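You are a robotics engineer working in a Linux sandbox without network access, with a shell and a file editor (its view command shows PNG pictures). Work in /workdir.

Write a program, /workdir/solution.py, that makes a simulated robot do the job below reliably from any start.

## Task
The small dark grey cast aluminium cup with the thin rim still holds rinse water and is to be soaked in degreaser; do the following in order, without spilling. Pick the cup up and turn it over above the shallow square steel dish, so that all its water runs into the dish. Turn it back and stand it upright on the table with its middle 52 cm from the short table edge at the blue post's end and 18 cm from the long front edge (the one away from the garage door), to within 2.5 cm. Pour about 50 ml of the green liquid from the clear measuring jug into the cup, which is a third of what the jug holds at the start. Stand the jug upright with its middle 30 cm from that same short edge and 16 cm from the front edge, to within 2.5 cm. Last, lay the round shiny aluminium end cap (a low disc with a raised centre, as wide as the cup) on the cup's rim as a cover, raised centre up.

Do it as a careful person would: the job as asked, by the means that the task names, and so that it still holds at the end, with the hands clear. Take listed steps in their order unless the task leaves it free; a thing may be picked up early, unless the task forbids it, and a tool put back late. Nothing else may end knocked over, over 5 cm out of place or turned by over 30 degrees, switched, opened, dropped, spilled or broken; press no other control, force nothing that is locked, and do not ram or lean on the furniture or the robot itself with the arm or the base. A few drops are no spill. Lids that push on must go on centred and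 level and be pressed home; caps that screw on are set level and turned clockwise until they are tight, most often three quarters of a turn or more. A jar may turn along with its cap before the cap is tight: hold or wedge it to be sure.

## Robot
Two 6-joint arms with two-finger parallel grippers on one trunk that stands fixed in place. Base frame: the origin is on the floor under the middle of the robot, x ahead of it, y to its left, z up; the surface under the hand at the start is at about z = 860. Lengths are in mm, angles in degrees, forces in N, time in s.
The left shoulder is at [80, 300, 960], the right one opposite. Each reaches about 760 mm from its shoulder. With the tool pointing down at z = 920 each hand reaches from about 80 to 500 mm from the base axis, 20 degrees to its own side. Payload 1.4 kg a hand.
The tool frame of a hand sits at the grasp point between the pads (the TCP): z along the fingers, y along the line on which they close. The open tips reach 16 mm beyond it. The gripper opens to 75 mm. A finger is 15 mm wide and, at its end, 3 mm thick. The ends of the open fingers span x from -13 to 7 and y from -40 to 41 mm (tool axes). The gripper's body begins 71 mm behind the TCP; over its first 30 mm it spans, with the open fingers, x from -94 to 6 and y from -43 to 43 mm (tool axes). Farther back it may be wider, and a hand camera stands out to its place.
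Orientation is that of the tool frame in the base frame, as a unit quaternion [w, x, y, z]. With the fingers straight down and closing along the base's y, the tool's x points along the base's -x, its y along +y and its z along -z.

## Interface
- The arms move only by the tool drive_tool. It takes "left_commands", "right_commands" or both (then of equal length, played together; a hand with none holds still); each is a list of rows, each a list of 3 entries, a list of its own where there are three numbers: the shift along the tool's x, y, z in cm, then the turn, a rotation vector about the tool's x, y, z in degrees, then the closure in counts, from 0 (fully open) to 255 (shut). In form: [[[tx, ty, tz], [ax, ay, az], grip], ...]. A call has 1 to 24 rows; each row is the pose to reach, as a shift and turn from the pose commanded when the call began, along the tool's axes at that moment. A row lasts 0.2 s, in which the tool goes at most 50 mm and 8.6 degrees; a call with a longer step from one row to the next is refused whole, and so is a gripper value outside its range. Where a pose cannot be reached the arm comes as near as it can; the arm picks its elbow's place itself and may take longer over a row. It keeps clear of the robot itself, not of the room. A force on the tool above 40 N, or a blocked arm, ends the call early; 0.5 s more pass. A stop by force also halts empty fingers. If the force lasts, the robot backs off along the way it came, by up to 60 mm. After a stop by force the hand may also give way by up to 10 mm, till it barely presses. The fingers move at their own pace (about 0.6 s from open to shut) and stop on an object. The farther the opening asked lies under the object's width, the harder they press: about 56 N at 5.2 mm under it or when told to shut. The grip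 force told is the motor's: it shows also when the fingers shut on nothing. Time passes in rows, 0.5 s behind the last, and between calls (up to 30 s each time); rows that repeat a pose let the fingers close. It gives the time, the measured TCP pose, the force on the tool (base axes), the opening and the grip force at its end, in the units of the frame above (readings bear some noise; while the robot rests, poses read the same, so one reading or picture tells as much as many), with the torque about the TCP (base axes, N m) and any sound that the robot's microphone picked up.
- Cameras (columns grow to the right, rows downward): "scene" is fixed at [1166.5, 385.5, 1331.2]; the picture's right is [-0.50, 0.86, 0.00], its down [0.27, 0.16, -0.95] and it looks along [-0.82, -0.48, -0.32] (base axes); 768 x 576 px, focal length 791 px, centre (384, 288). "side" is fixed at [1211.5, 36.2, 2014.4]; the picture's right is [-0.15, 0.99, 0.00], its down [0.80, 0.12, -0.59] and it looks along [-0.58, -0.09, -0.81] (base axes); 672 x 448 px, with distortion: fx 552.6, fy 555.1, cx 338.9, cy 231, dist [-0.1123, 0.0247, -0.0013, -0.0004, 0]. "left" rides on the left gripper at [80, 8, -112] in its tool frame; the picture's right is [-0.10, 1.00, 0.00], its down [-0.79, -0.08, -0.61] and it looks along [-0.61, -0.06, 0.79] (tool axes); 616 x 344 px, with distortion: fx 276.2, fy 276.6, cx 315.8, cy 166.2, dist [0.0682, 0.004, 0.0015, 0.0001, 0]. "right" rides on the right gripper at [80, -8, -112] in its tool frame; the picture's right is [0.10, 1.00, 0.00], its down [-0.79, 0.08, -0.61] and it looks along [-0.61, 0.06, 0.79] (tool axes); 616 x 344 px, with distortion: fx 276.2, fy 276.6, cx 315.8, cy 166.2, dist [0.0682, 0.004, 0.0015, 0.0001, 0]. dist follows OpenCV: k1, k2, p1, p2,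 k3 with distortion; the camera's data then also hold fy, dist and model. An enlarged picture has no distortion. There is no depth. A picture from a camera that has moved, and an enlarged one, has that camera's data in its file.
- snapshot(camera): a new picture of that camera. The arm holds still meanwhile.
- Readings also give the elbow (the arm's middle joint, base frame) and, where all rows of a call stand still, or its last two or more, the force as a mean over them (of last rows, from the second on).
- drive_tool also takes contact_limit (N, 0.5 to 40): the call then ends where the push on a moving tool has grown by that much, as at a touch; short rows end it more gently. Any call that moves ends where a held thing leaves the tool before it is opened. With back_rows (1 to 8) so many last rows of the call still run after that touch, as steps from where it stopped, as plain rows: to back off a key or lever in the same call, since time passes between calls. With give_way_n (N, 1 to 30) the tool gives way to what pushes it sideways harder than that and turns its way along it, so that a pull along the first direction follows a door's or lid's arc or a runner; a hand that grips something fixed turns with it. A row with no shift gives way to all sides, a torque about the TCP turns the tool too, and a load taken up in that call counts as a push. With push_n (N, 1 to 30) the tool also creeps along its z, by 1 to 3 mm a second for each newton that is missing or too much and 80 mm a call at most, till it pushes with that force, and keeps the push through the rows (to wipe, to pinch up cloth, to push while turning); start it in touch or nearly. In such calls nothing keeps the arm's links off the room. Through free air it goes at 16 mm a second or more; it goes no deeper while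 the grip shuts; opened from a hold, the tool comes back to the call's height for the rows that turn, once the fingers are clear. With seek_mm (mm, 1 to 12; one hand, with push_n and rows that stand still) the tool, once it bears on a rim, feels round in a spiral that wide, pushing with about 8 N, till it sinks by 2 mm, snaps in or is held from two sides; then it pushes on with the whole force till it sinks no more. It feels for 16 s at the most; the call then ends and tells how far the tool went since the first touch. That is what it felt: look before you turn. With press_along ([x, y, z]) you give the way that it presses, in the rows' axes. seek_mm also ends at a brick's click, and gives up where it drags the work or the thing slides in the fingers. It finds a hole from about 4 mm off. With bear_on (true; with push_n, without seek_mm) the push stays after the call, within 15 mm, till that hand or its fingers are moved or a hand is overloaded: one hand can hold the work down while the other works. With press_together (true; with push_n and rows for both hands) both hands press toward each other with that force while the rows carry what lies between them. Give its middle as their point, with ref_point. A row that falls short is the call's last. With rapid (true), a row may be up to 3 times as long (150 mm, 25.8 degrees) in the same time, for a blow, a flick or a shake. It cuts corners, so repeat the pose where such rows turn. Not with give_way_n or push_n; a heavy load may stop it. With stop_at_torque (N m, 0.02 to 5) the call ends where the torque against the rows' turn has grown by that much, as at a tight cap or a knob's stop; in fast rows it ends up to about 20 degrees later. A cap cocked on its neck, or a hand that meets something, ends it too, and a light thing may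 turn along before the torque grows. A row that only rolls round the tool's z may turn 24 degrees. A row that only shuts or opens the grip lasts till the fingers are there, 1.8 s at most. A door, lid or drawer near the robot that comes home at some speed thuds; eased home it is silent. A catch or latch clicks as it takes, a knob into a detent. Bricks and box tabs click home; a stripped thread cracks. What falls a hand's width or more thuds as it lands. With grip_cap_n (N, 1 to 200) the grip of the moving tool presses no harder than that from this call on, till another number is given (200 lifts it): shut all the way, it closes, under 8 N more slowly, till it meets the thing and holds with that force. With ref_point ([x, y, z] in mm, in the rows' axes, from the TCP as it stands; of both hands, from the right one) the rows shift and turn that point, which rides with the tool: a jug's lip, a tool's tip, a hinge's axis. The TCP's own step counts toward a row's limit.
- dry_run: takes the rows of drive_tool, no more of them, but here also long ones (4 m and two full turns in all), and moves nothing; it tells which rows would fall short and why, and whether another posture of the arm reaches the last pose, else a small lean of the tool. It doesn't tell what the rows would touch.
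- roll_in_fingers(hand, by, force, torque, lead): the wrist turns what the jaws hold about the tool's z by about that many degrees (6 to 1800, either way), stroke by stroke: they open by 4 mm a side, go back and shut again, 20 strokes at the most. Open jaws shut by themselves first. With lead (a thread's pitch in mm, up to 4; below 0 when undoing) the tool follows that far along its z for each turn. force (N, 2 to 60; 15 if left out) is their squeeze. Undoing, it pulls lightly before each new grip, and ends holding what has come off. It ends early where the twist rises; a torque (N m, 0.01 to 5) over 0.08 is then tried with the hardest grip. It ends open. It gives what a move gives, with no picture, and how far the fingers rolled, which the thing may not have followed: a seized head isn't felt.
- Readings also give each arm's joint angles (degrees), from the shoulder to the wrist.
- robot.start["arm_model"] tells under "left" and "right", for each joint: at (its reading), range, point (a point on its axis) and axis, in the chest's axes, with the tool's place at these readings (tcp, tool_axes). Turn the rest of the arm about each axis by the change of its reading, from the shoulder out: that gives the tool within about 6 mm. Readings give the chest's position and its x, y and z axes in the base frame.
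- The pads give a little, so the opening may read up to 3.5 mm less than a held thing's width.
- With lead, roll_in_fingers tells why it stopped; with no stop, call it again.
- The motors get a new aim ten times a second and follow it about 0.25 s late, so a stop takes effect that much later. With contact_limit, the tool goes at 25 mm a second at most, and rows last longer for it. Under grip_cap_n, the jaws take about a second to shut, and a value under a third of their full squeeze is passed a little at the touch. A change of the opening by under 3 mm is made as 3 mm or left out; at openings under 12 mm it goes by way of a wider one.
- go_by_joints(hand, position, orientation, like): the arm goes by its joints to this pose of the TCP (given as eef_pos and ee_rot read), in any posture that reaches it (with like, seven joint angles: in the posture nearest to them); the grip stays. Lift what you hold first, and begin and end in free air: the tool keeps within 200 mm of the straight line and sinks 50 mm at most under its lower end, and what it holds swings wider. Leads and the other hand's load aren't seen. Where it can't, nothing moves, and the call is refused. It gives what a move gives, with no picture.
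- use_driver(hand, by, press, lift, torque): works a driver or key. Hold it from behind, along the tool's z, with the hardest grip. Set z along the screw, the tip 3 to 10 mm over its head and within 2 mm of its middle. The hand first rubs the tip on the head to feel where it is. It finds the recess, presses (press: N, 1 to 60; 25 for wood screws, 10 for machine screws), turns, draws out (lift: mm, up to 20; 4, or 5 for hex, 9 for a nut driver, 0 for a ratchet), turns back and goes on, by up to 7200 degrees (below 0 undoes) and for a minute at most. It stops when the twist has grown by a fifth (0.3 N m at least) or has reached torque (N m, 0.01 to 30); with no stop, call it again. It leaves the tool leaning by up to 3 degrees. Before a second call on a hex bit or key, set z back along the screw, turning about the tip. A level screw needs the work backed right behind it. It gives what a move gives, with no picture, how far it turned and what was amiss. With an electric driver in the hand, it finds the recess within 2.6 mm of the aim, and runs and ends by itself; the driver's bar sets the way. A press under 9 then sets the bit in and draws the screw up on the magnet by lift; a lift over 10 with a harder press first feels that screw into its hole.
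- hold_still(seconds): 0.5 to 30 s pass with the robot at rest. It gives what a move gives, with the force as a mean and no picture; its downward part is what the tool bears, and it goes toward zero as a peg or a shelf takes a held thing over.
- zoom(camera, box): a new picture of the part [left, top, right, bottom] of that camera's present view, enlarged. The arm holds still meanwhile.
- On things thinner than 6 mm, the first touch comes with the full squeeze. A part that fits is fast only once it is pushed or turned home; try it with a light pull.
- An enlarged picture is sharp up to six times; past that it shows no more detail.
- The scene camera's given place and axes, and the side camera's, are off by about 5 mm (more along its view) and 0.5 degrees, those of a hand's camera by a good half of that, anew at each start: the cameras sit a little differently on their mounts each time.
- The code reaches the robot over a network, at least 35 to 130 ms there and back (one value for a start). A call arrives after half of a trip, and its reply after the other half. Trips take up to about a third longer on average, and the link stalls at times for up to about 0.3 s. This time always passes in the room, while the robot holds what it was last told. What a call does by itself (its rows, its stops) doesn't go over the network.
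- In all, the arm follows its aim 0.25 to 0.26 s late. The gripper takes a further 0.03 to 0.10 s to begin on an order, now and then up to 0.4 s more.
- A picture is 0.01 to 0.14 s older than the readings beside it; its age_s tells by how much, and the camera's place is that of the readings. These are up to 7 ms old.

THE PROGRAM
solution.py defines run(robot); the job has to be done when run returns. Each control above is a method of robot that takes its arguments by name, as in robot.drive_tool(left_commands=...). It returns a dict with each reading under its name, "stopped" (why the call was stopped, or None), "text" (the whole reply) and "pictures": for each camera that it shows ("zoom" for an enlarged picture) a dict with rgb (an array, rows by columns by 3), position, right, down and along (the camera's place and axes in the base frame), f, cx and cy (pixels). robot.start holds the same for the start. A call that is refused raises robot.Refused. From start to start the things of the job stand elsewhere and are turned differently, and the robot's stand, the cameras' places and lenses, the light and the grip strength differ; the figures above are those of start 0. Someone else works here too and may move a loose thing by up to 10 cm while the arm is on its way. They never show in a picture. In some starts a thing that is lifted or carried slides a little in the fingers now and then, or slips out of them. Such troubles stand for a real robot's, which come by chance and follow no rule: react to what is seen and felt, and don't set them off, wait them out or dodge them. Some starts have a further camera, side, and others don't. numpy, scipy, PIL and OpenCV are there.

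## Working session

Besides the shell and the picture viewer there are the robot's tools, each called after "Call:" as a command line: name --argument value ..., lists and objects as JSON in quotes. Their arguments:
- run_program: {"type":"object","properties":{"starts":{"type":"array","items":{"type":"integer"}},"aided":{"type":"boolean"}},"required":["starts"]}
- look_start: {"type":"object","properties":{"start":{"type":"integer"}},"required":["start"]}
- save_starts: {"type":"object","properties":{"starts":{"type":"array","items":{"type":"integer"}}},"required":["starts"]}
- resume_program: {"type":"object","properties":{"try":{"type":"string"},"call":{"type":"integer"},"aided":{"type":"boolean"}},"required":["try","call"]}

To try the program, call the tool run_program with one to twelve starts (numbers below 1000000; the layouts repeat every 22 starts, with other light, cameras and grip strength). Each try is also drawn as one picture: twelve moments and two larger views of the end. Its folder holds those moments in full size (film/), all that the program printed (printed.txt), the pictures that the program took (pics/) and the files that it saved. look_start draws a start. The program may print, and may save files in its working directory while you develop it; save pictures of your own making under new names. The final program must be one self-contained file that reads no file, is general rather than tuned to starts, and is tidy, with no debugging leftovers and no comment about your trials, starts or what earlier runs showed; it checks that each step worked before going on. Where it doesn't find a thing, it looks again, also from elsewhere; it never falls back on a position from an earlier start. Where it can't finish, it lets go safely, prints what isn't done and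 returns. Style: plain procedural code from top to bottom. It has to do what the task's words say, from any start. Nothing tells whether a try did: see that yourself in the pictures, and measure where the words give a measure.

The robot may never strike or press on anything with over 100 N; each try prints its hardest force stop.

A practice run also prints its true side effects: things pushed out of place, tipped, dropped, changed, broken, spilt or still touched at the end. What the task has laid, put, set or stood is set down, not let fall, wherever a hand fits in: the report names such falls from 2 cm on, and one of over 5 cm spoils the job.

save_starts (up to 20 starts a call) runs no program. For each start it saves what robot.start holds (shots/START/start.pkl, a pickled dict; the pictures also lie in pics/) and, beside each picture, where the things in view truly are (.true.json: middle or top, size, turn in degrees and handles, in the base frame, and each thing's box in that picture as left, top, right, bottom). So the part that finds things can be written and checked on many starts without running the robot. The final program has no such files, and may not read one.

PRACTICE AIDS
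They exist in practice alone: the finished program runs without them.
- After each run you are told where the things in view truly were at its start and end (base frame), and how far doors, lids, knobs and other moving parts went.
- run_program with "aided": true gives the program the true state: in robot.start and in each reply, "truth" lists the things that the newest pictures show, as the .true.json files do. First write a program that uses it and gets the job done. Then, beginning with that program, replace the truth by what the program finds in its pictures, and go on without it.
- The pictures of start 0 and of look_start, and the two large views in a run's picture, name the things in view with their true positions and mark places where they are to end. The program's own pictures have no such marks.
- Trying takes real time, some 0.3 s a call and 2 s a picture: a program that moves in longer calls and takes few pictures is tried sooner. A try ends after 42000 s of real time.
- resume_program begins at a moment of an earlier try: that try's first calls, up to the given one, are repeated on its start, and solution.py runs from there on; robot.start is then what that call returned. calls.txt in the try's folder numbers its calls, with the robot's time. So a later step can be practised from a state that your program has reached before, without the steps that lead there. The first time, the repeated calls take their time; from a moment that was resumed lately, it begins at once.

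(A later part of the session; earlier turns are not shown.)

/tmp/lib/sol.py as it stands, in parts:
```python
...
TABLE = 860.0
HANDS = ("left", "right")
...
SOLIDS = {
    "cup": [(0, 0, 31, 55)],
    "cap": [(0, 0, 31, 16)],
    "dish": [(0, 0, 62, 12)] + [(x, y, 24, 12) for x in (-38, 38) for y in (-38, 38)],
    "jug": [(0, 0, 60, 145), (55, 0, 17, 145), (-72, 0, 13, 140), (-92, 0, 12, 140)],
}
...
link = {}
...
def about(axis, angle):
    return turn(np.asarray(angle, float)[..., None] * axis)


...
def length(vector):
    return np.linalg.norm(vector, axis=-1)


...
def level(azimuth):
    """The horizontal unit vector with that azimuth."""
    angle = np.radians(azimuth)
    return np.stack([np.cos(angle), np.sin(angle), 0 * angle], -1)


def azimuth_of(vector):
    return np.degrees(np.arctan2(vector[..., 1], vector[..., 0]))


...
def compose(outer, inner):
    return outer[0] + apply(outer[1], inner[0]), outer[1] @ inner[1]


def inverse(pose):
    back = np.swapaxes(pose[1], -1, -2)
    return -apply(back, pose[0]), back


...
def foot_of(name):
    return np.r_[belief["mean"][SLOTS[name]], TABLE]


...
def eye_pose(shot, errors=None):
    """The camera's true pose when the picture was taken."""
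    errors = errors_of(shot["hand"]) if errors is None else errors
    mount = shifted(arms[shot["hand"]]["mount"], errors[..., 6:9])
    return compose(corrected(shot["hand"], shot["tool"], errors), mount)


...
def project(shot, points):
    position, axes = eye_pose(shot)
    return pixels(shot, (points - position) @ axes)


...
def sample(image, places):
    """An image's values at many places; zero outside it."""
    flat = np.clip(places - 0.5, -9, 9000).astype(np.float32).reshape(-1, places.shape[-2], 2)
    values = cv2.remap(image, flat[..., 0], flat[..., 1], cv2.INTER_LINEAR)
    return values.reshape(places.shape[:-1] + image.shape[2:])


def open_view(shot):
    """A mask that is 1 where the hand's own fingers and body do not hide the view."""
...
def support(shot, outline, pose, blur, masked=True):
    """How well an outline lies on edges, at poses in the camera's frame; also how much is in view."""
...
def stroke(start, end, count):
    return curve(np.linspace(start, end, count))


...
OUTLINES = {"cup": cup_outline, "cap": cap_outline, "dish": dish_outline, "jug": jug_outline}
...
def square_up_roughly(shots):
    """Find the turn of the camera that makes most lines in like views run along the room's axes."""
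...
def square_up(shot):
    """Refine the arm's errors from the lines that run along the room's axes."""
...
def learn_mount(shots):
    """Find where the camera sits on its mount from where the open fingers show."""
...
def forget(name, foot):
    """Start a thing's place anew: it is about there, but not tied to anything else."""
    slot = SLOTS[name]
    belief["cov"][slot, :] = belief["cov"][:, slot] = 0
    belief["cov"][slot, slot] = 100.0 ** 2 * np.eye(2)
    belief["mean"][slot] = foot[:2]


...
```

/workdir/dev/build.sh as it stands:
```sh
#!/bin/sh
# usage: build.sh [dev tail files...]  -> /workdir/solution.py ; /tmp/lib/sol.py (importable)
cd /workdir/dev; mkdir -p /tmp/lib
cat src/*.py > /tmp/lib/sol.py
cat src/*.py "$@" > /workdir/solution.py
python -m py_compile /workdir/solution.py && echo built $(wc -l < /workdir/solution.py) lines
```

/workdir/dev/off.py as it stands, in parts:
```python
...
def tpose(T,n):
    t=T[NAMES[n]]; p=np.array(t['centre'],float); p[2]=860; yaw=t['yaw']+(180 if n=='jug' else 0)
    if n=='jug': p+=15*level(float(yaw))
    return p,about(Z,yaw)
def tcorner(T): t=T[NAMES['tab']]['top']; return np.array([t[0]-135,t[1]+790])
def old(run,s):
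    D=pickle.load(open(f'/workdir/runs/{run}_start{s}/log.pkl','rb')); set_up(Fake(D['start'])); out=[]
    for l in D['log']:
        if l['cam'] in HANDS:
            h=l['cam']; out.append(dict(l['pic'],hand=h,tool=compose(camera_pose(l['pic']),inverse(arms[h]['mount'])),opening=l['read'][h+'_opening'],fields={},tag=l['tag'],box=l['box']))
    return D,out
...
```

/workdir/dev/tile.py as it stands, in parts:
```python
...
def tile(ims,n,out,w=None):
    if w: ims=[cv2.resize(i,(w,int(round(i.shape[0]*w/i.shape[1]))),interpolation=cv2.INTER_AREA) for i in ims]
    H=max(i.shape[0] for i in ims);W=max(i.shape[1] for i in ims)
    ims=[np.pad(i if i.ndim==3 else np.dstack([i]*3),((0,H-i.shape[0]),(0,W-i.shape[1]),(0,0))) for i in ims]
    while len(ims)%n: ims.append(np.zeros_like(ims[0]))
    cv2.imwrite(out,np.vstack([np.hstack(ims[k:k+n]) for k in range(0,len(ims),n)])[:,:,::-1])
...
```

```bash
cd /workdir/dev; cat src/50_hold.py; cat hooks.py
```

```text
# ---------------------------------------------------------------- picking up and setting down

def sight(hand, name, doubt=6.0):
    """Look closely at a thing that should be standing at its known place."""
    shot = look(hand)
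    centre = foot_of(name) + SOLIDS[name][0][3] / 2 * Z
    close = enlarge(shot, centre, VIEW_RADIUS[name] + 2 * doubt)
    spin = 4 if name in ("dish", "jug") else 0
    pose, quality, seen = fit(close, OUTLINES[name], pose_of(name), [doubt, doubt, 3, 0, 0, spin], 1000)
    if quality < GOOD_FIT[name] or seen < 0.45:
        return False
    learn_place(name, close, pose)
    return True


def check_seat(hand):
    """Measure how the held thing sits in the fingers. Gives how far it has slid since last time."""
    name, seat = arms[hand]["load"]
    shot = look(hand)
    tool = corrected(hand, shot["tool"], errors_of(hand))
    expected = compose(tool, seat)
    pose, quality, seen = fit(shot, OUTLINES[name], expected, [3, 3, 3, 3, 3, 3], 1000)
    arms[hand]["load"] = name, compose(inverse(tool), pose)
    return quality, seen


def grasp_on(name, pitch):
    """The tool's pose in the thing's own frame when it grips it."""
    if name == "cup":
        return np.array([0, 0, 38.0]) + 0 * pitch[..., None], tool_axes(0, pitch)
    if name == "jug":
        return np.array([-95, 0, 66.0]) + 0 * pitch[..., None], tool_axes(-90, pitch)
    axes = tool_axes(0, pitch)
    return np.array([1.5, 0, 7.0]) - apply(axes, [7, 0, 16]), axes


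def ease(hand, pose, width, skip=()):
    """How much room there is for the hand at a pose, in the joints and on the table."""
    return np.minimum(2 * joints_for(hand, pose)[1], hand_gap(hand, pose, width, skip))


def plan_grasp(hand, name, destination):
    """The best pitch and heading for gripping a thing that has to go to that destination."""
    pitches = np.array(PITCHES[name], float)[:, None]
    sides = np.arange(-45.0, 46, 5)
    grasp = grasp_on(name, pitches + 0 * sides)
    facing = bearing(hand, foot_of(name)) + sides if name != "jug" else headings[name] + 0 * sides
    tool = compose((foot_of(name), about(Z, facing)), grasp)
    room = np.min([ease(hand, shifted(tool, -back * tool[1][..., 2]), WIDE[name], (name,))
                   for back in (0, 40, 80, 120)], axis=0)
    facing_there = bearing(hand, destination) + sides + (90 if name == "jug" else 0)
    there = compose((destination, about(Z, facing_there)), grasp)
    room = np.minimum(room, ease(hand, there, WIDE[name], (name, "cup")).max(1)[:, None])
    merit = np.minimum(room, 14) - 0.05 * np.abs(sides) - 0.1 * np.abs(pitches - pitches[0])
    row, column = np.unravel_index(merit.argmax(), merit.shape)
    return room[row, column], pitches[row, 0], facing[column]


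def pick_up(hand, name, destination):
    room, pitch, facing = plan_grasp(hand, name, destination)
    grasp = grasp_on(name, pitch)
    set_grip(hand, WIDE[name])
    for back in (120, 50, 0):
        tool = compose((foot_of(name), about(Z, headings[name] if name == "jug" else facing)), grasp)
        pose = shifted(tool, -back * tool[1][:, 2])
        if back == 120:
            travel(hand, pose)
        else:
            go_straight(hand, pose, 0.5)
        settle(hand)
        if back and not sight(hand, name):
            raise Trouble(f"the {name} is not where it was")
    set_grip(hand, 0)
    arms[hand]["load"] = name, compose(inverse(true_pose(hand)), (foot_of(name), tool[1] @ grasp[1].T))
    check_seat(hand)
    go_straight(hand, shifted(aimed_pose(hand), 22 * Z), 0.3)
    loosen(hand, LOAD_DOUBT[name] * np.array([0, 0.3, 0.3, 1, 1, 1, 0, 0, 0, 0, 0, 0]))
    settle(hand)
    check_seat(hand)


def holding(hand, pose):
    """The tool's pose that brings the held thing to a pose."""
    return compose(pose, inverse(arms[hand]["load"][1]))


def plan_landing(hand, foot, skip=()):
    """The heading with which the held thing is best set down there."""
    name = arms[hand]["load"][0]
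    sides = np.arange(-45.0, 46, 5)
    facing = sides + (headings[name] if name == "jug" else bearing(hand, foot))
    tool = holding(hand, (foot, about(Z, facing)))
    room = np.min([ease(hand, shifted(tool, -back * tool[1][..., 2]), WIDE[name], skip)
                   for back in (0, 40, 80)], axis=0)
    return facing[(np.minimum(room, 14) - 0.05 * np.abs(sides)).argmax()]


def let_go(hand):
    name, seat = arms[hand]["load"]
    pose = compose(true_pose(hand), seat)
    set_grip(hand, WIDE[name])
    arms[hand]["load"] = None
    forget(name, pose[0])
    headings[name] = azimuth_of(pose[1][:, 0])
    tool = aimed_pose(hand)
    go_straight(hand, shifted(tool, 4 * Z - 60 * tool[1][:, 2]), 0.4)


def set_down(hand, foot):
    name = arms[hand]["load"][0]
    upright = about(Z, plan_landing(hand, foot))
    travel(hand, holding(hand, (foot + 25 * Z, upright)), CARRY_PACE)
    settle(hand)
    check_seat(hand)
    go_straight(hand, holding(hand, (foot + 10 * Z, upright)), 0.3)
    settle(hand)
    go_straight(hand, holding(hand, (foot - 4 * Z, upright)), 0.1)
    let_go(hand)


# ---------------------------------------------------------------- pouring

def tipped(lip, place, direction, tilt):
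    """The pose of a vessel tipped towards a direction, with a point of its rim held at a place."""
    axes = turn(level(direction + 90) * np.asarray(tilt)[..., None]) @ about(Z, direction - azimuth_of(lip))
    return place - apply(axes, lip), axes


def lowest_heights(hand, lip, spot, direction, tilts, heights):
    """Per tilt, the lowest height of the lip over the spot with room for arm, hand and vessel."""
    name = arms[hand]["load"][0]
    vessel = tipped(lip, spot + heights[:, None] * Z, direction, tilts[:, None] + 0 * heights)
    tool = holding(hand, vessel)
    free = ((joints_for(hand, tool)[1] > 2) & (hand_gap(hand, tool, opening(hand)) > 10)
            & (thing_gap(name, vessel) > 11))
    lowest = np.where(free.any(1), heights[free.argmax(1)], np.nan)
    return np.where(np.cumsum(np.isnan(lowest)) > 0, np.nan, lowest)


def plan_emptying(hand):
    """The rim point, direction and heights with which the cup turns farthest, low over the dish."""
    tilts, best = np.arange(0.0, 141, 10), None
    for side in (-30.0, -40, -50, -60):
        for swing in (-75, -85, -95, -105):
            lip, direction = 30 * level(side) + 55 * Z, bearing(hand, foot_of("dish")) + swing
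            heights = lowest_heights(hand, lip, foot_of("dish"), direction, tilts, np.arange(35.0, 170, 7))
            count = np.isfinite(heights).sum()
            merit = 10 * count - 0.3 * np.nan_to_num(heights[4:11], nan=170).mean()
            if best is None or merit > best[0]:
                best = merit, lip, direction, tilts[:count], heights[:count]
    return best[1:]


def plan_pouring(hand):
    """The direction and heights with which the jug's spout comes low over the cup."""
    tilts, best = np.arange(0.0, 86, 5), None
    for swing in np.arange(50.0, 141, 10):
        direction = bearing(hand, foot_of("cup")) + swing
        spot = foot_of("cup") - SPOUT_SHORT * level(direction)
        heights = lowest_heights(hand, SPOUT, spot, direction, tilts, np.arange(72.0, 240, 4))
        if np.isfinite(heights).all():
            tool = holding(hand, tipped(SPOUT, spot + heights[:, None] * Z, direction, tilts))
            merit = min(joints_for(hand, tool)[1].min(), 25) - heights[-4:].mean()
            if best is None or merit > best[0]:
                best = merit, direction, tilts, heights
    if best is None:
        raise Trouble("the jug cannot be brought over the cup")
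    return best[1:]


def tipping_way(hand, lip, spot, direction, tilts, heights, first, last):
    angles = np.linspace(first, last, 2 + int(abs(last - first) / 2))
    places = spot + np.interp(angles, tilts, heights)[:, None] * Z
    return holding(hand, tipped(lip, places, direction, angles))


VIEW_RADIUS = {"cup": 50, "cap": 42, "dish": 95, "jug": 130}
GOOD_FIT = {"cup": 0.45, "cap": 0.42, "dish": 0.4, "jug": 0.3}
PITCHES = {"cup": (52, 55, 58, 48, 44), "cap": (45, 48, 51, 54, 40, 35), "jug": (70,)}
WIDE = {"cup": 75, "cap": 66, "jug": 30}
LOAD_DOUBT = {"cup": 0.4, "cap": 0.2, "jug": 1.0}
CARRY_PACE = 0.55
SPOUT = np.array([70.0, 0, 144])
SPOUT_SHORT = 8.0


# ======== development hooks
import pickle, copy
LOG=[]; TRUTH={}
NAMES=dict(cup='cast filter bowl',dish='square weighing dish',jug='measuring jug',cap='round bearing end cap',tab='table front strip')
class Tap:
    def __init__(s,robot): s.robot=robot; s.start=robot.start; s.Refused=robot.Refused; s.n=0; s.see(robot.start)
    def see(s,r):
        for t in r.get('truth') or []: TRUTH[t['name']]=t
    def __getattr__(s,k):
        def call(**kw):
            r=getattr(s.robot,k)(**kw); s.n+=1; s.see(r)
            if r.get('heard'): say('heard',r['heard'])
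            if r.get('stopped'): say('stopped',r['stopped'])
            return r
        return call
OUT=open('dev.txt','w')
def say(*a):
    f=lambda v: str(np.round(v,1).tolist()) if isinstance(v,np.ndarray) else f'{v:.2f}' if isinstance(v,(float,np.floating)) else str(v)
    print(f"[{link['robot'].n} {link['readings'].get('time_s')}]",*map(f,a),file=OUT,flush=True)
def tpose(n):
    t=TRUTH[NAMES[n]]; p=np.array(t['centre'],float); p[2]-=SOLIDS[n][0][3]/2; yaw=t['yaw']+(180 if n=='jug' else 0)
    if n=='jug': p+=15*level(float(yaw))
    return p,about(Z,yaw)
def snap_state(): return copy.deepcopy(dict(arms=arms,belief=belief,headings=headings,truth=TRUTH,readings={k:v for k,v in link['readings'].items() if k not in('pictures','text','truth','arm_model')}))
_shoot=shoot
def shoot(hand,box=None):
    k=_shoot(hand,box); import sys
    LOG.append(dict(shot={a:b for a,b in k.items() if a!='fields'},box=box,state=snap_state(),call=link['robot'].n,tag='/'.join(sys._getframe(i).f_code.co_name for i in (3,2,1))))
    k['index']=len(LOG)-1
    return k
_fit=fit
def fit(shot,shape,pose,doubt,*a,**kw):
    r=_fit(shot,shape,pose,doubt,*a,**kw)
    if 'index' in shot: LOG[shot['index']].setdefault('fits',[]).append((shape.__name__,compose(inverse(eye_pose(shot)),r[0]),r[1],r[2]))
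    say(' fit',shot.get('index'),shape.__name__[:-8],'at',r[0][0],'moved',r[0][0]-pose[0],turn_vector(r[0][1]@pose[1].T),'q',r[1],'seen',r[2])
    return r
def extra(cam,centre,radius,tag):
    pics=link['robot'].start['pictures']
    if cam not in pics: return
    c=pics[cam]; P,R=camera_pose(c); v=(centre-P)@R; uv=pixels(c,v); s=radius*c['f']/v[2]; size=c['rgb'].shape[1::-1]
    lo,hi=np.clip(uv-s,0,size),np.clip(uv+s,0,size)
    if (hi-lo).min()<12: return
    p=link['robot'].zoom(camera=cam,box=[int(x) for x in (*lo,*hi)])['pictures']['zoom']
    LOG.append(dict(shot=p,box=1,state=snap_state(),call=link['robot'].n,tag=tag+cam))
def status(hand,tag=''):
    r=link['readings']; a=aimed_pose(hand); t=true_pose(hand)
    say(tag,hand,'tcp',t[0],'err',t[0]-a[0],turn_vector(t[1]@a[1].T),'slack',arms[hand]['slack'],'F',r[hand+'_contact_force'],'T',r[hand+'_ft_torque'],'open',opening(hand),r[hand+'_finger_force'])
    if arms[hand]['load']:
        n,seat=arms[hand]['load']; p=compose(t,seat); say('     ',n,'est',p[0],'tilt',tilt_of(p[1]),'truth',{k:v for k,v in TRUTH.get(NAMES[n],{}).items() if k not in('name','size')},'est centre',p[0]+p[1]@[-15*(n=='jug'),0,SOLIDS[n][0][3]/2])
def dump(): pickle.dump(dict(log=LOG,start=link['robot'].start,truth=TRUTH),open('log.pkl','wb'))
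def revive(robot,run,index):
    D=pickle.load(open(f'/workdir/runs/{run}/log.pkl','rb')); st=D['log'][index]['state']
    t=Tap(robot); t.start=D['start']; t.n=D['log'][index]['call']; link.update(robot=t,readings=st['readings'])
    arms.update(st['arms']); belief.update(st['belief']); headings.update(st['headings']); TRUTH.update(st['truth'])
def tr(n):
    t=TRUTH[NAMES[n]]; say('   true',n,*[t.get(k) for k in('centre','yaw','tilt','handles')])
def tsurvey(hands=HANDS):
    for h in HANDS: rise(h)
    for n in SOLIDS:
        if NAMES[n] not in TRUTH: link['robot'].snapshot(camera='right')
        p,R=tpose(n); forget(n,p); headings[n]=azimuth_of(R[:,0])
    t=TRUTH[NAMES['tab']]['top']; forget('corner',np.array([t[0]-135,t[1]+790]))
    for h in hands:
        shots=[]
        for v in [(0,320,250,30),(32,350,250,30),(0,220,200,14)]:
            travel(h,polar_pose(h,*v)); shots.append(shoot(h))
        square_up_roughly(shots); learn_mount(shots)
        for k in shots: square_up(k)
        say(h,errors_of(h))
def inhand(h,n,tag):
    link['robot'].snapshot(camera=h)
    t=TRUTH[NAMES[n]]; p,R=true_pose(h); est=compose((p,R),arms[h]['load'][1]) if arms[h]['load'] else None
    say(tag,'open',opening(h),'tilt',t.get('tilt'),'est',tilt_of(est[1]) if est else '', 'centre in tool',R.T@(np.array(t['centre'])-p),'handle',R.T@(np.array(t['handles'][0])-p) if 'handles' in t else '','z',t['centre'][2],'yaw',t['yaw'])
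```

```bash
cd /workdir/dev; cat x1.py x2.py x3.py off.py show.py t_cal.py t_plan.py tile.py; ls /tmp/lib; ls /workdir/runs
```

```text
def goal_of(n): return foot_of('corner')+[GOALS[n][0],-GOALS[n][1],0]
def run(robot):
    set_up(Tap(robot))
    try:
        tsurvey(); h='right'
        pick_up(h,'cup',goal_of('cup')); status(h,'picked')
        lip,d,tilts,hs=plan_emptying(h); say('plan',lip,d,tilts,hs)
        way=lambda a,b: tipping_way(h,lip,foot_of('dish'),d,tilts,hs,a,b)
        w=way(0,1); travel(h,(w[0][0],w[1][0]),CARRY_PACE); settle(h); look(h); status(h,'over dish')
        marks=[0,45,65,85,105,tilts[-1]]
        for a,b in zip(marks,marks[1:]):
            follow(h,way(a,b),0.5); status(h,f'tilt {b}'); extra('scene',foot_of('dish')+50*Z,130,'empty'); look(h)
        link['robot'].hold_still(seconds=2)
        follow(h,way(tilts[-1],0),1); settle(h); check_seat(h)
        set_down(h,goal_of('cup')); sight(h,'cup'); say('cup',foot_of('cup'),goal_of('cup'),tpose('cup')[0])
        travel(h,polar_pose(h,-40,240,200,20))
        h='left'; travel(h,polar_pose(h,40,330,200,30)); sight(h,'cup')
        pick_up(h,'jug',goal_of('jug')); status(h,'picked')
        d,tilts,hs=plan_pouring(h); say('plan',d,tilts,hs)
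        way=lambda a,b: tipping_way(h,SPOUT,foot_of('cup')-SPOUT_SHORT*level(d),d,tilts,hs,a,b)
        w=way(0,1); travel(h,(w[0][0],w[1][0]),CARRY_PACE); settle(h); check_seat(h); status(h,'over cup')
        marks=[0,40,60,66,69,71,73,75]
        for a,b in zip(marks,marks[1:]):
            follow(h,way(a,b),0.5 if b<62 else 0.1)
            if b<62: settle(h)
            link['robot'].hold_still(seconds=2); look(h); status(h,f'tilt {b}'); extra('scene',foot_of('cup')+70*Z,130,'pour')
        follow(h,way(75,0),0.6); settle(h); check_seat(h); status(h,'back')
        set_down(h,goal_of('jug')+7*Y); sight(h,'jug'); extra('scene',foot_of('jug')+50*Z,100,'end'); extra('side',foot_of('cup')+30*Z,60,'end')
        travel(h,polar_pose(h,0,220,200,14))
        h='right'; travel(h,polar_pose(h,30,400,200,35)); sight(h,'cup')
        pick_up(h,'cap',foot_of('cup')+55*Z); status(h,'picked')
        up=about(Z,plan_landing(h,foot_of('cup')+55*Z,('cup',)))
        travel(h,holding(h,(foot_of('cup')+85*Z,up))); settle(h); check_seat(h); sight(h,'cup')
        go_straight(h,holding(h,(foot_of('cup')+63*Z,up)),0.3); settle(h); check_seat(h); sight(h,'cup'); status(h,'above')
        go_straight(h,holding(h,(foot_of('cup')+52*Z,up)),0.1); status(h,'down')
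        let_go(h); look(h); travel(h,polar_pose(h,0,220,200,14))
    finally: dump()
def goal_of(n): return foot_of('corner')+[GOALS[n][0],-GOALS[n][1],0]
def run(robot):
    revive(robot,'009_start2',49); h='left'
    try:
        d=29.49; tilts=np.arange(0.,86,5); hs=np.array([212,212,212,152,148,144,140,132,124,116,108,96,88,76,72,72,72,72.])
        way=lambda a,b: tipping_way(h,SPOUT,foot_of('cup')-SPOUT_SHORT*level(d),d,tilts,hs,a,b)
        marks=[75,60,45,30,15,8,0]
        for a,b in zip(marks,marks[1:]):
            follow(h,way(a,b),0.6); extra('scene',true_pose(h)[0]+[30,30,-20],150,'back'); status(h,f'tilt {b}')
        for k in range(3):
            link['robot'].hold_still(seconds=4); look(h); tr('jug')
        foot=goal_of('jug')+7*Y; up=about(Z,90)
        travel(h,holding(h,(foot+35*Z,up)),CARRY_PACE); settle(h); extra('scene',foot+70*Z,150,'above'); status(h)
        for z in (15,5,-4):
            go_straight(h,holding(h,(foot+z*Z,up)),0.1); extra('scene',foot+70*Z,150,'down'); status(h,z)
        set_grip(h,30); extra('scene',foot+70*Z,150,'open'); tr('jug')
    finally: dump()
def goal_of(n): return foot_of('corner')+[GOALS[n][0],-GOALS[n][1],0]
def approach(h,name,grasp,facing,width):
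    set_grip(h,width)
    for back in (120,50,0):
        tool=compose((foot_of(name),about(Z,headings[name] if name=='jug' else facing)),grasp)
        pose=shifted(tool,-back*tool[1][:,2])
        travel(h,pose) if back==120 else go_straight(h,pose,0.5)
        settle(h)
        if back: sight(h,name)
    return tool
def run(robot):
    set_up(Tap(robot))
    try:
        tsurvey(); h='right'
        room,pitch,facing=plan_grasp(h,'cap',foot_of('cap'))
        for z,width,ahead in ((7,66,1.5),(4,66,1.5),(4,66,-3),(0,75,1.5),(0,75,-3)):
          try:
            ax=tool_axes(0,pitch); grasp=(np.array([ahead,0,z])-ax@[7,0,16],ax)
            tool=approach(h,'cap',grasp,facing,width); status(h,f'cap z{z} a{ahead} p{pitch}')
            set_grip(h,0); k=look(h); enlarge(k,foot_of('cap')+10*Z,40); extra('scene',foot_of('cap')+10*Z,60,'cap'); inhand(h,'cap','  shut')
            low=aimed_pose(h); go_straight(h,shifted(low,15*Z),0.3); inhand(h,'cap','  up')
            link['robot'].hold_still(seconds=3); inhand(h,'cap','  held'); go_straight(h,low,0.3)
          except Trouble as e: say(e)
          set_grip(h,width); t=aimed_pose(h); go_straight(h,shifted(t,5*Z-70*t[1][:,2])); forget('cap',tpose('cap')[0])
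        travel(h,polar_pose(h,-40,240,200,20)); h='left'
        for pitch,height,deep in ((70,66,0),(76,80,10),(62,62,-6)):
          try:
            grasp=(np.array([-95,-deep,height*1.]),tool_axes(-90,pitch))
            tool=approach(h,'jug',grasp,0,30); status(h,f'jug p{pitch} h{height} d{deep}'); inhand(h,'jug','  open')
            set_grip(h,0); arms[h]['load']='jug',compose(inverse(true_pose(h)),pose_of('jug')); inhand(h,'jug','  shut')
            low=aimed_pose(h); go_straight(h,shifted(low,20*Z),0.3); settle(h); inhand(h,'jug','  up')
            R=about(Z,bearing(h,low[0])+65-headings['jug'])@low[1]; hi=(low[0]*[0.9,1,1]+100*Z,R); travel(h,hi,0.5); inhand(h,'jug','  high')
            axis=level(bearing(h,low[0])+65+90)
            for a in (30,55,30,0,55,0):
                go_straight(h,(hi[0]+a*0.6*Z,turn(axis*a)@R),0.5); inhand(h,'jug',f'  tip {a}')
            travel(h,shifted(low,25*Z),0.5); settle(h); go_straight(h,shifted(low,-3*Z),0.15); inhand(h,'jug','  down')
          except Trouble as e: say(e)
          arms[h]['load']=None; set_grip(h,30); inhand(h,'jug','  free'); t=aimed_pose(h); go_straight(h,shifted(t,5*Z-70*t[1][:,2])); p,R=tpose('jug'); forget('jug',p); headings['jug']=azimuth_of(R[:,0])
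    finally: dump()
"""offline helpers: replay logged pictures through the solution's perception"""
import sys,pickle,time; sys.path[:0]=['/tmp/lib','/workdir/dev']
import sol; from sol import *
from tile import tile
np.set_printoptions(suppress=True,linewidth=200,precision=2)
NAMES=dict(cup='cast filter bowl',dish='square weighing dish',jug='measuring jug',cap='round bearing end cap',tab='table front strip')
class Fake:
    def __init__(s,start): s.start=start
def tpose(T,n):
    t=T[NAMES[n]]; p=np.array(t['centre'],float); p[2]=860; yaw=t['yaw']+(180 if n=='jug' else 0)
    if n=='jug': p+=15*level(float(yaw))
    return p,about(Z,yaw)
def tcorner(T): t=T[NAMES['tab']]['top']; return np.array([t[0]-135,t[1]+790])
def old(run,s):
    D=pickle.load(open(f'/workdir/runs/{run}_start{s}/log.pkl','rb')); set_up(Fake(D['start'])); out=[]
    for l in D['log']:
        if l['cam'] in HANDS:
            h=l['cam']; out.append(dict(l['pic'],hand=h,tool=compose(camera_pose(l['pic']),inverse(arms[h]['mount'])),opening=l['read'][h+'_opening'],fields={},tag=l['tag'],box=l['box']))
    return D,out
def drawn(shot,items,scale=1,mask=False):
    im=shot['rgb'].copy()
    if mask: im[open_view(shot)<0.5,2]=160
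    im=cv2.resize(im,None,fx=scale,fy=scale,interpolation=cv2.INTER_CUBIC)
    for shape,pose in items:
        L=shape(compose(inverse(pose),eye_pose(shot))[0])
        for u,v in project(shot,pose[0]+L[:,:3]@pose[1].T)*scale:
            if abs(u)<1e4 and abs(v)<1e4: cv2.circle(im,(int(u),int(v)),1,(255,0,0),-1)
    return im
"""show.py RUN [ncols width sel...] : list or tile logged pictures with their fits"""
from off import *
def restore(e):
    st=e['state']; arms.clear(); arms.update(st['arms']); belief.update(st['belief']); headings.clear(); headings.update(st['headings']); link['readings']=st['readings']
    return dict(e['shot'],fields={})
def loadlog(run): return pickle.load(open(f'/workdir/runs/{run}/log.pkl','rb'))
if __name__=='__main__':
    L=loadlog(sys.argv[1])['log']
    if len(sys.argv)==2: print(' '.join(f"{i}:{e['tag']}" for i,e in enumerate(L))); sys.exit()
    ims=[]
    for a in sys.argv[4:]:
        run,_,a=a.rpartition(':'); LL=loadlog(run)['log'] if run else L
        for i,e in enumerate(LL):
            if a==str(i) or (not a[0].isdigit() and a in e['tag']) or ('-' in a and a[0].isdigit() and int(a.split('-')[0])<=i<=int(a.split('-')[1])):
                k=restore(e); im=k['rgb'].copy()
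                if 'hand' in k:
                    im=drawn(k,[(getattr(sol,f[0]),compose(eye_pose(k),f[1])) for f in e.get('fits',[]) if hasattr(sol,f[0])])[::-1,::-1].copy()
                cv2.putText(im,f"{i} {e['tag'][-28:]}",(4,18),0,0.6,(255,0,0),2); ims.append(im)
    tile(ims,int(sys.argv[2]),'/tmp/a.png',int(sys.argv[3]))
from off import *
ims=[]
for s in (0,2,3,6,11,16,18):
    D,shots=old('005',s); T=D['truth']; t0=time.time()
    for h in HANDS:
        sv=[k for k in shots if k['hand']==h and k['tag']=='survey']
        square_up_roughly(sv); learn_mount(sv)
        for k in sv: square_up(k)
        print(s,h,errors_of(h).round(1))
    for k in shots:
        if k['tag']=='survey':
            o=[]
            for n in ('cup','cap','dish','jug'):
                tp=tpose(T,n); pose,q,seen=fit(k,OUTLINES[n],tp,[5,5,3,0,0,3*(n in('dish','jug'))])
                if seen>0.5: o.append(f'{n} {(pose[0]-tp[0]).round().astype(int)} q{q:.2f} v{seen:.1f}')
            if s in (0,6): print('   ',k['hand'][0],*o)
            if s==0 and len(ims)<6: ims.append(drawn(k,[(OUTLINES[n],tpose(T,n)) for n in OUTLINES],1,True))
    o=[]
    for k in shots:
        if k['tag'][:4]=='near': square_up(k)
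        if k['tag'][0]=='z':
            n=dict(zcast='cup',zroun='cap',zjug='jug')[k['tag']]; tp=tpose(T,n)
            pose,q,seen=fit(k,OUTLINES[n],tp,[6,6,4,0,0,3*(n=='jug')],1000); learn_place(n,k,pose)
            o.append(f'{n} {(pose[0]-tp[0]).round().astype(int)} q{q:.2f} v{seen:.1f} ->{(foot_of(n)-tp[0])[:2].round().astype(int)}')
    print('  ',*o,round(time.time()-t0,1))
tile(ims,3,'/tmp/a.png')
from off import *
import json,glob
def layout(i):
    st=pickle.load(open(f'/workdir/shots/{i}/start.pkl','rb')); T={}
    for f in glob.glob(f'/workdir/shots/{i}/pics/*.true.json'):
        for t in json.load(open(f))['things']: T[t['name']]=t
    set_up(Fake(st)); link['readings']=dict(st)
    for n in SOLIDS:
        p,R=tpose(T,n); forget(n,p); headings[n]=azimuth_of(R[:,0])
    forget('corner',tcorner(T)); return T
def goal_of(n): return foot_of('corner')+[GOALS[n][0],-GOALS[n][1],0]
if __name__=='__main__':
  for i in range(22):
    layout(i); t0=time.time()
    g=plan_grasp('right','cup',goal_of('cup')); arms['right']['load']='cup',inverse(grasp_on('cup',g[1])); link['readings']['right_opening']=62
    lip,d,t,h=plan_emptying('right'); o=f"{i} cup room {g[0]:.0f} p{g[1]:.0f} s{g[2]-bearing('right',foot_of('cup')):.0f} | psi {azimuth_of(lip):.0f} d{d-bearing('right',foot_of('dish')):.0f} max{t[-1]:.0f} H{h[[0,4,6,8,10,-1]].astype(int)}"
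    arms['right']['load']=None; forget('cup',goal_of('cup'))
    g=plan_grasp('left','jug',goal_of('jug')); arms['left']['load']='jug',inverse(grasp_on('jug',g[1])); link['readings']['left_opening']=11
    try: d,t,h=plan_pouring('left'); o+=f" | jug room {g[0]:.0f} d{d-bearing('left',foot_of('cup')):.0f} H{h[[0,8,12,14,15,16]].astype(int)}"
    except Trouble: o+=' NOPOUR'
    arms['left']['load']=None; forget('jug',goal_of('jug'))
    g=plan_grasp('right','cap',goal_of('cup')+55*Z); print(o,f"| cap room {g[0]:.0f} p{g[1]:.0f} s{g[2]-bearing('right',foot_of('cap')):.0f}",round(time.time()-t0,1))
import sys,pickle,cv2,numpy as np
def tile(ims,n,out,w=None):
    if w: ims=[cv2.resize(i,(w,int(round(i.shape[0]*w/i.shape[1]))),interpolation=cv2.INTER_AREA) for i in ims]
    H=max(i.shape[0] for i in ims);W=max(i.shape[1] for i in ims)
    ims=[np.pad(i if i.ndim==3 else np.dstack([i]*3),((0,H-i.shape[0]),(0,W-i.shape[1]),(0,0))) for i in ims]
    while len(ims)%n: ims.append(np.zeros_like(ims[0]))
    cv2.imwrite(out,np.vstack([np.hstack(ims[k:k+n]) for k in range(0,len(ims),n)])[:,:,::-1])
if __name__=='__main__':
    L=pickle.load(open(sys.argv[1]+'/log.pkl','rb'))['log']
    if len(sys.argv)==2: print([(i,l['tag'],l['cam']) for i,l in enumerate(L)]); sys.exit()
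    n=int(sys.argv[2]); w=int(sys.argv[3]); ims=[]
    for a in sys.argv[4:]:
        for i,l in enumerate(L):
            if a==str(i) or a==l['tag']:
                im=l['pic']['rgb'].copy(); cv2.putText(im,f"{i} {l['tag']}",(4,18),0,0.6,(255,0,0),2); ims.append(im)
    tile(ims,n,'/tmp/a.png',w)
sol.py
003_start0
004_start0
004_start1
004_start5
005_start0
005_start11
005_start16
005_start18
005_start2
005_start3
005_start6
005_start8
006_start2
007_start16
007_start21
007_start4
008_start16
008_start21
008_start6
009_start2
010_start2
011_start13
011_start3
```

View /workdir/start0/pics/000_scene.png

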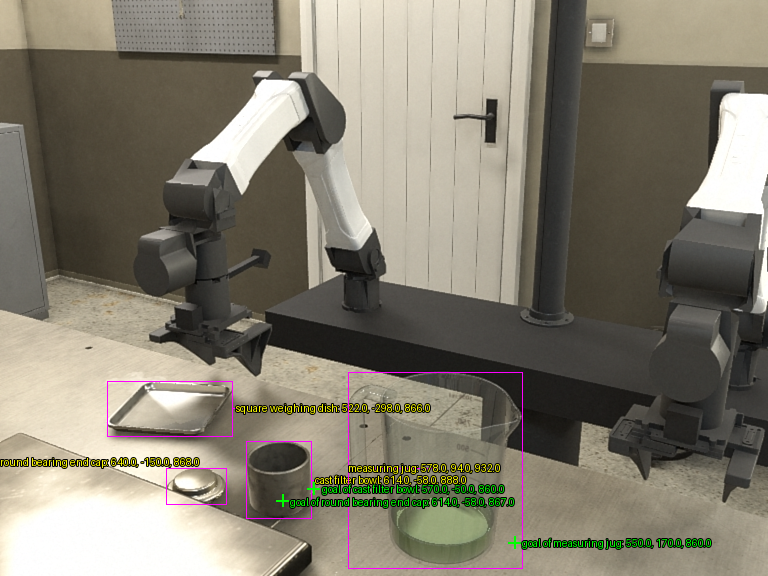

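```bash
cd /workdir/dev; ./build.sh; python show.py 011_start3 4 400 11 12 18 19 32 33 39 40; cp /tmp/a.png /tmp/b.png; python - <<'E'
from off import *
ims=[]
for s in (0,6):
    D,shots=old('005',s)
    for k in shots:
        if k['tag']=='survey': ims.append(k['rgb'][::-1,::-1].copy())
tile(ims[:10],3,'/tmp/a.png',616)
E
```

```text
built 941 lines
```

View /tmp/b.png

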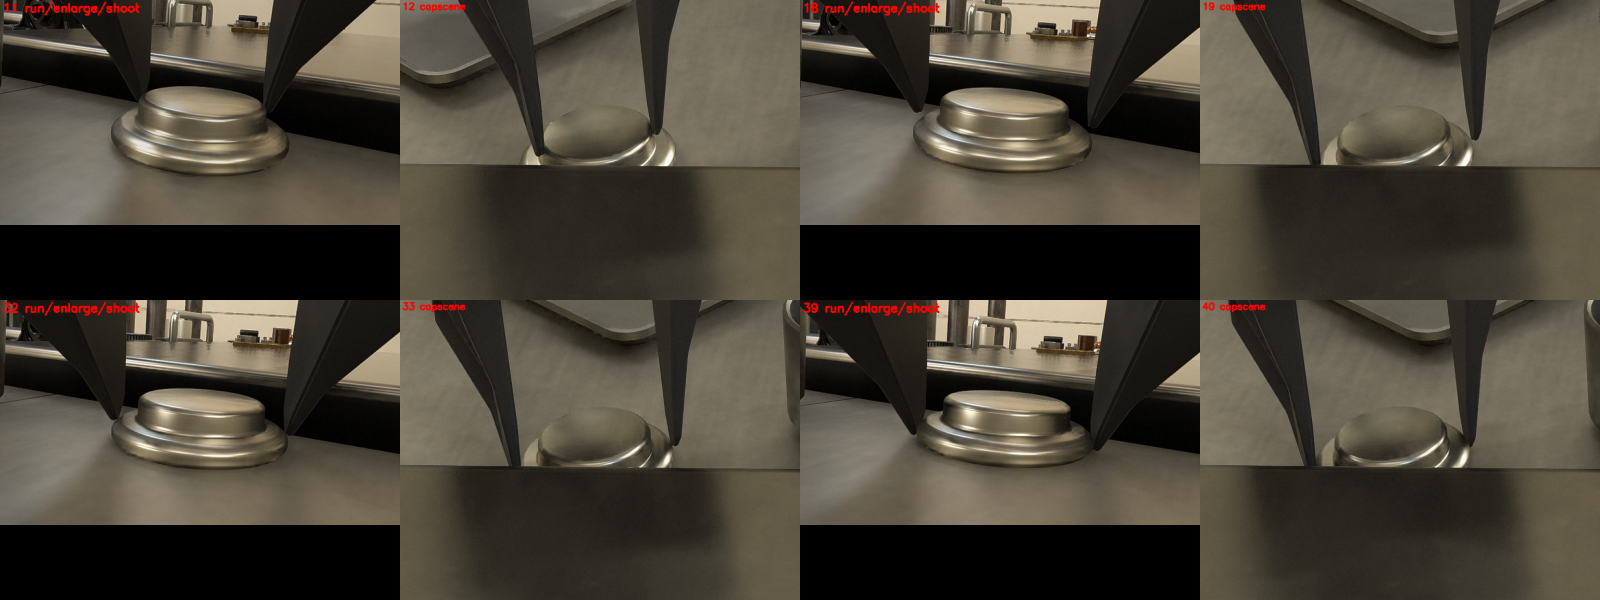

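View /tmp/a.png

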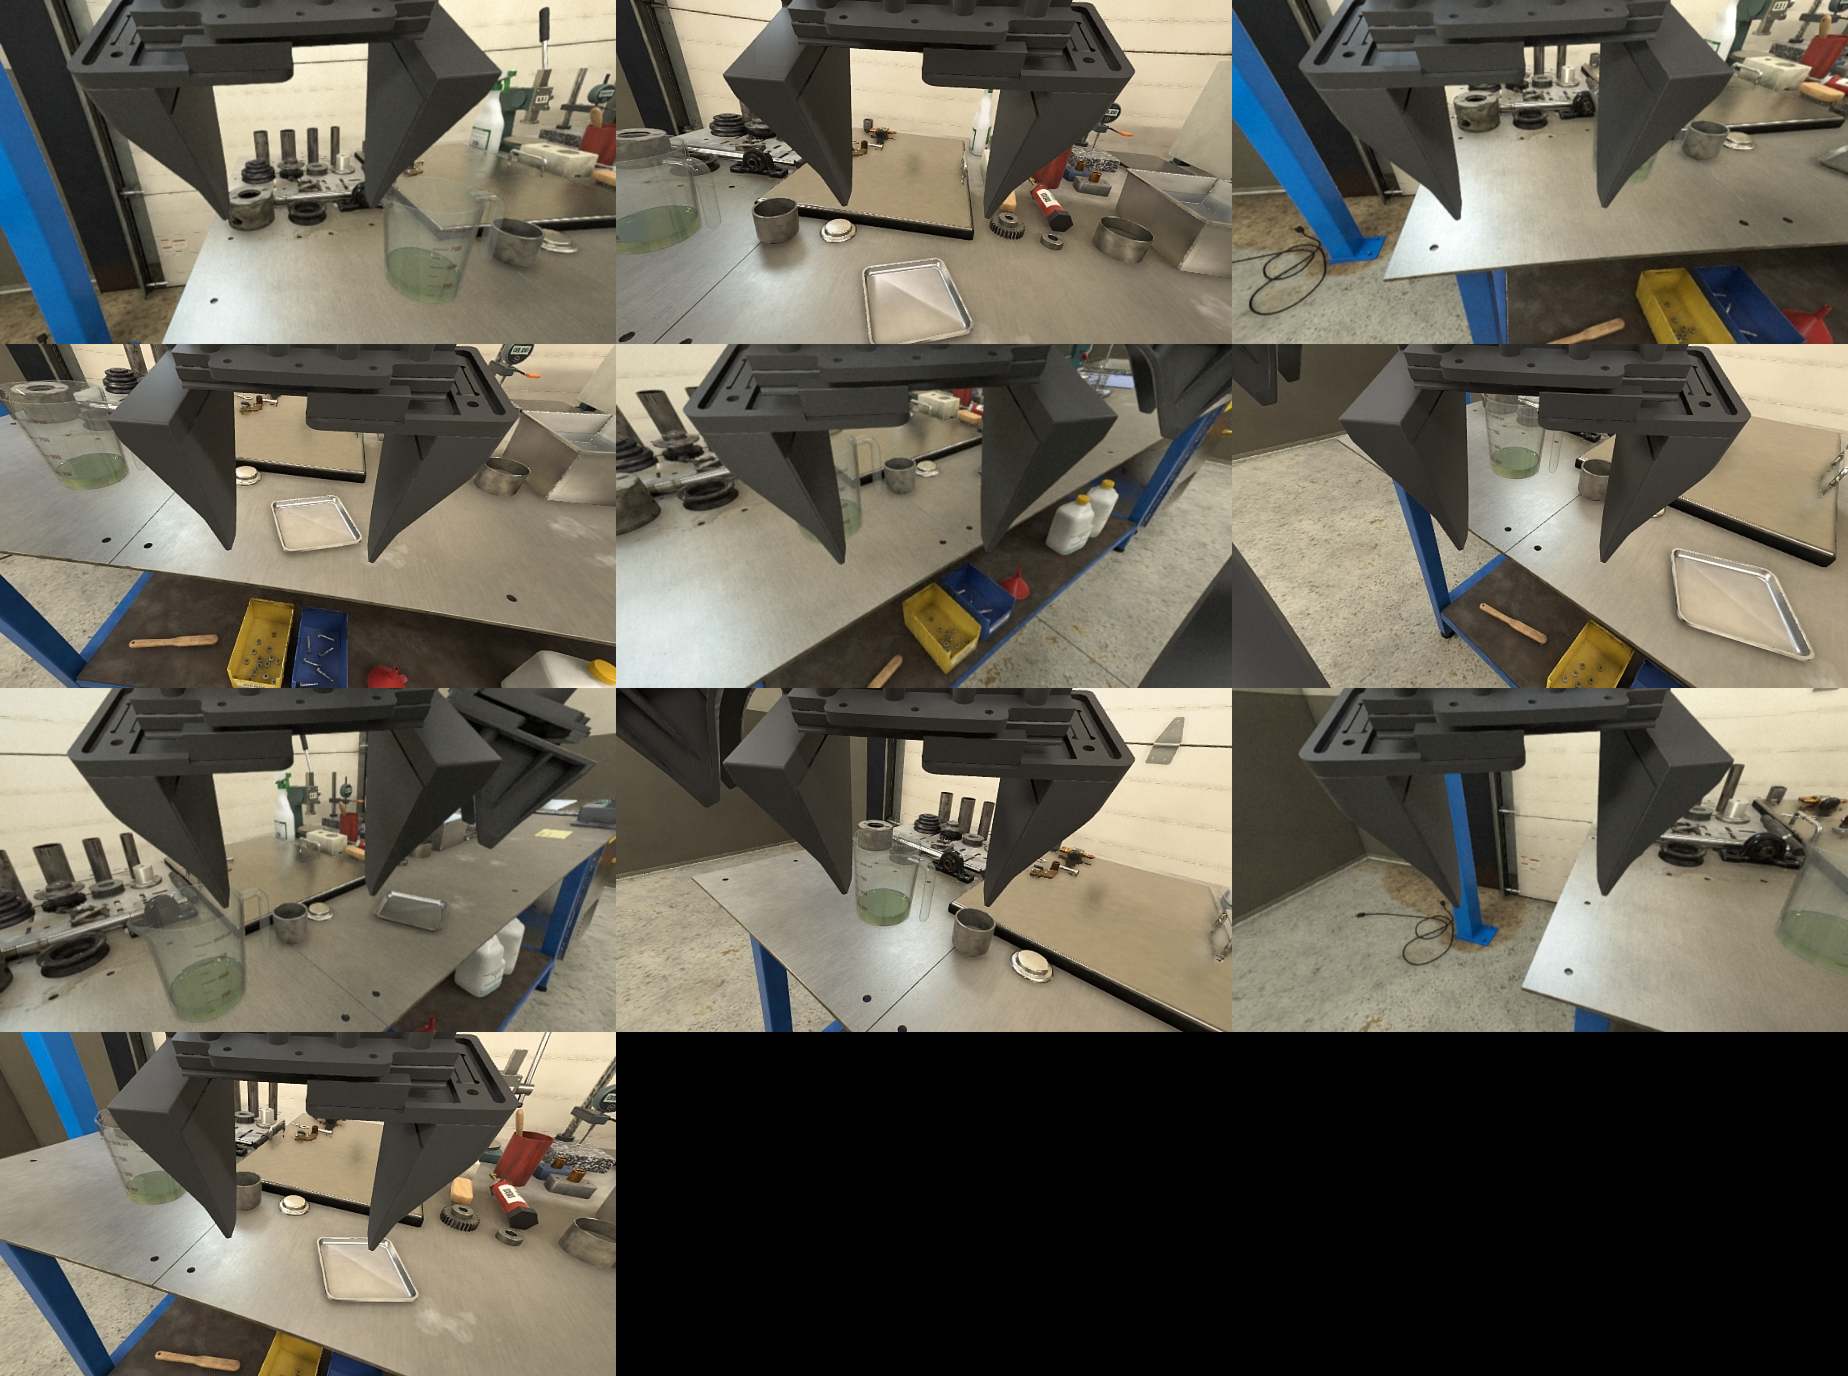

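```bash
cd /workdir/dev; cat > src/40_find.py <<'E'


# ---------------------------------------------------------------- finding things

def greenness(shot):
    """Per pixel: how much greener than the table it is."""
    if "green" not in shot["fields"]:
        red, green, blue = np.moveaxis(np.log(cv2.GaussianBlur(shot["rgb"].astype(np.float32), (0, 0), 1) + 12), -1, 0)
        shot["fields"]["green"] = green - 0.7 * red - 0.3 * blue
    return shot["fields"]["green"]


def find_corner(shots):
    """Find the table's front edge, then the short edge that meets it on the left."""
    def edge_support(outline, shifts):
        marks = [support(shot, outline, compose(inverse(eye_pose(shot)), (shifts, np.eye(3))), 0.8)
                 for shot in shots]
        total, seen = np.sum(marks, axis=0)
        return total / (seen + 0.3)

    fronts = np.arange(200.0, 700)[:, None] * X + TABLE * Z
    marks = edge_support(stroke(-400 * Y, 350 * Y, 150), fronts)
    front = fronts[marks.argmax()]
    corners = front + np.arange(200.0, 900)[:, None] * Y
    ends = (edge_support(stroke(5 * X, 250 * X, 60), corners) + edge_support(stroke(-80 * Y, 0 * Y, 30), corners)
            - edge_support(stroke(0 * Y, 80 * Y, 30), corners))
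    link["marks"] = marks, ends
    if marks.max() < 0.25 or ends.max() < 0.5:
        return False
    forget("corner", corners[ends.argmax()])
    return True


def likeness(shot, name, feet, heading):
    """How much a picture looks as if the thing stood at each of many places; how much is in view."""
    eye = eye_pose(shot)
    if name == "jug":
        circle = level(np.arange(0.0, 360, 20))
        places = project(shot, feet[:, None] + np.vstack([20 * circle, 42 * circle, 75 * circle]) + 12 * Z)
        seen = sample(open_view(shot), places).reshape(-1, 3, 18)
        green = (seen * sample(greenness(shot), places).reshape(-1, 3, 18)).sum(2) / (seen.sum(2) + 1e-6)
        share = seen.mean(2).min(1)
        return share * np.minimum(4 * (green[:, :2].mean(1) - green[:, 2]), 1), share
    facing = heading + 0 * feet[:, 0] if name == "dish" else azimuth_of(eye[0] - feet)
    outline = OUTLINES[name](np.array([1.2, 0, 1]) * (eye[0][2] - TABLE))
    return support(shot, outline, compose(inverse(eye), (feet, about(Z, facing))), 1.2)


def candidates(shots, name):
    """The likeliest poses of a thing on the front part of the table, best first."""
    step = 7.0 if name in ("dish", "jug") else 3.5
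    grid = np.stack(np.meshgrid(np.arange(20, 340, step), np.arange(-1150, -20, step), [0]), -1).reshape(-1, 3)
    feet, found = foot_of("corner") + grid, []
    for heading in np.arange(0.0, 90, 7.5) if name == "dish" else [90.0]:
        sums = np.zeros((2, len(feet)))
        for shot in shots:
            near = (sample(open_view(shot), project(shot, feet)[:, None])[:, 0] > -1) & (length(feet - eye_pose(shot)[0]) < 800)
            if near.any():
                sums[:, near] += likeness(shot, name, feet[near], heading)
        found.append(np.c_[sums[0] / (sums[1] + 0.5), feet, np.full(len(feet), heading)])
    found, poses = np.vstack(found), []
    for _ in range(3):
        best = found[found[:, 0].argmax()]
        poses.append((best[1:4], about(Z, best[4]), best[0]))
        found = found[length(found[:, 1:4] - best[1:4]) > 35]
    return poses
E
./build.sh; cat > t_find.py <<'E'
from off import *
for s in (0,2,3,6,11,16,18):
    D,shots=old('005',s); T=D['truth']; t0=time.time(); sv=[k for k in shots if k['tag']=='survey']
    for h in HANDS:
        a=[k for k in sv if k['hand']==h]
        square_up_roughly(a); learn_mount(a)
        for k in a: square_up(k)
    t1=time.time(); ok=find_corner(sv); m,e=link['marks']
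    sec=lambda m: m[np.abs(np.arange(len(m))-m.argmax())>20].max()
    print(s,ok,(foot_of('corner')[:2]-tcorner(T)).round(),f'{m.max():.2f} {sec(m):.2f} {e.max():.2f} {sec(e):.2f}',round(time.time()-t1,1))
    for n in SOLIDS:
        t1=time.time(); c=candidates(sv,n); print('   ',n,*[f'{(p[0]-tpose(T,n)[0])[:2].round().astype(int)} {p[2]:.2f}' for p in c],round(time.time()-t1,1))
E
python t_find.py
```

```text
built 1007 lines
0 True [ 2. -6.] 0.68 0.27 1.32 0.61 0.3
    cup [ 4 -2] 0.37 [  96 -579] 0.31 [116 331] 0.12 4.4
    cap [ 3 -4] 0.28 [  90 -308] 0.23 [  59 -378] 0.19 5.1
    dish [  2 -10] 0.38 [107  60] 0.22 [ 184 -367] 0.21 6.9
    jug [2 3] 0.32 [  9 -32] 0.17 [37 10] 0.16 0.3
2 True [ 0. -5.] 0.65 0.47 1.06 0.37 0.3
    cup [4 2] 0.47 [ 238 -639] 0.26 [ 248 -527] 0.13 4.8
    cap [ 2 -2] 0.27 [ 118 -248] 0.21 [  82 -318] 0.20 6.7
    dish [-7  0] 0.41 [266 217] 0.23 [ -7 651] 0.22 11.4
    jug [6 0] 0.28 [-29  -7] 0.19 [ -1 -35] 0.13 0.4
3 True [ 1. -4.] 0.59 0.40 1.03 0.40 0.4
    cup [ 2 -3] 0.38 [ 100 -598] 0.26 [ 104 -493] 0.14 8.4
    cap [ 2 -6] 0.30 [  90 -310] 0.21 [  58 -376] 0.18 4.2
    dish [ 1 -6] 0.37 [-62 631] 0.21 [120 -76] 0.20 7.4
    jug [6 2] 0.32 [-29  -5] 0.18 [41 -5] 0.17 0.3
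6 True [ 2. -7.] 0.73 0.15 1.22 0.63 0.3
    cup [ 0 -4] 0.44 [ 176 -514] 0.31 [ 172 -410] 0.12 5.6
    cap [  48 -376] 0.21 [  87 -302] 0.20 [ 3 -2] 0.20 4.7
    dish [-3 -6] 0.45 [102   8] 0.29 [221 -55] 0.25 7.6
    jug [ 6 -7] 0.30 [-197  168] 0.24 [-29 -14] 0.18 0.4
11 True [ 0. -6.] 0.72 0.45 1.21 0.61 0.3
    cup [ 3 -4] 0.46 [ 230 -522] 0.28 [  -8 -228] 0.12 6.3
    cap [4 0] 0.31 [ 116 -294] 0.21 [  80 -361] 0.20 4.5
    dish [-10   9] 0.41 [207 338] 0.28 [123  23] 0.22 8.8
    jug [ 0 -4] 0.27 [35  3] 0.14 [-7 31] 0.13 0.4
16 True [ 2. -9.] 0.70 0.26 0.79 0.40 0.4
    cup [ 6 -2] 0.37 [ 222 -446] 0.28 [ 236 -257] 0.14 5.5
    cap [5 3] 0.21 [ 117 -221] 0.19 [ 114 -291] 0.19 4.3
    dish [-7  2] 0.39 [259 296] 0.24 [252   9] 0.23 7.3
    jug [12 -4] 0.32 [-23 -11] 0.22 [  5 -39] 0.16 0.4
18 False [-340. -570.] 0.51 0.50 0.36 0.11 0.3
    cup [-220 -489] 0.17 [-214 -542] 0.15 [-224 -454] 0.14 3.9
    cap [-182 -542] 0.09 [-182 -234] 0.09 [-272 -440] 0.08 2.9
    dish [-164 -322] 0.24 [-164   56] 0.22 [-339   49] 0.21 5.3
    jug [-354 -334] 0.15 [-305 -579] 0.15 [-277 -817] 0.14 0.3
```

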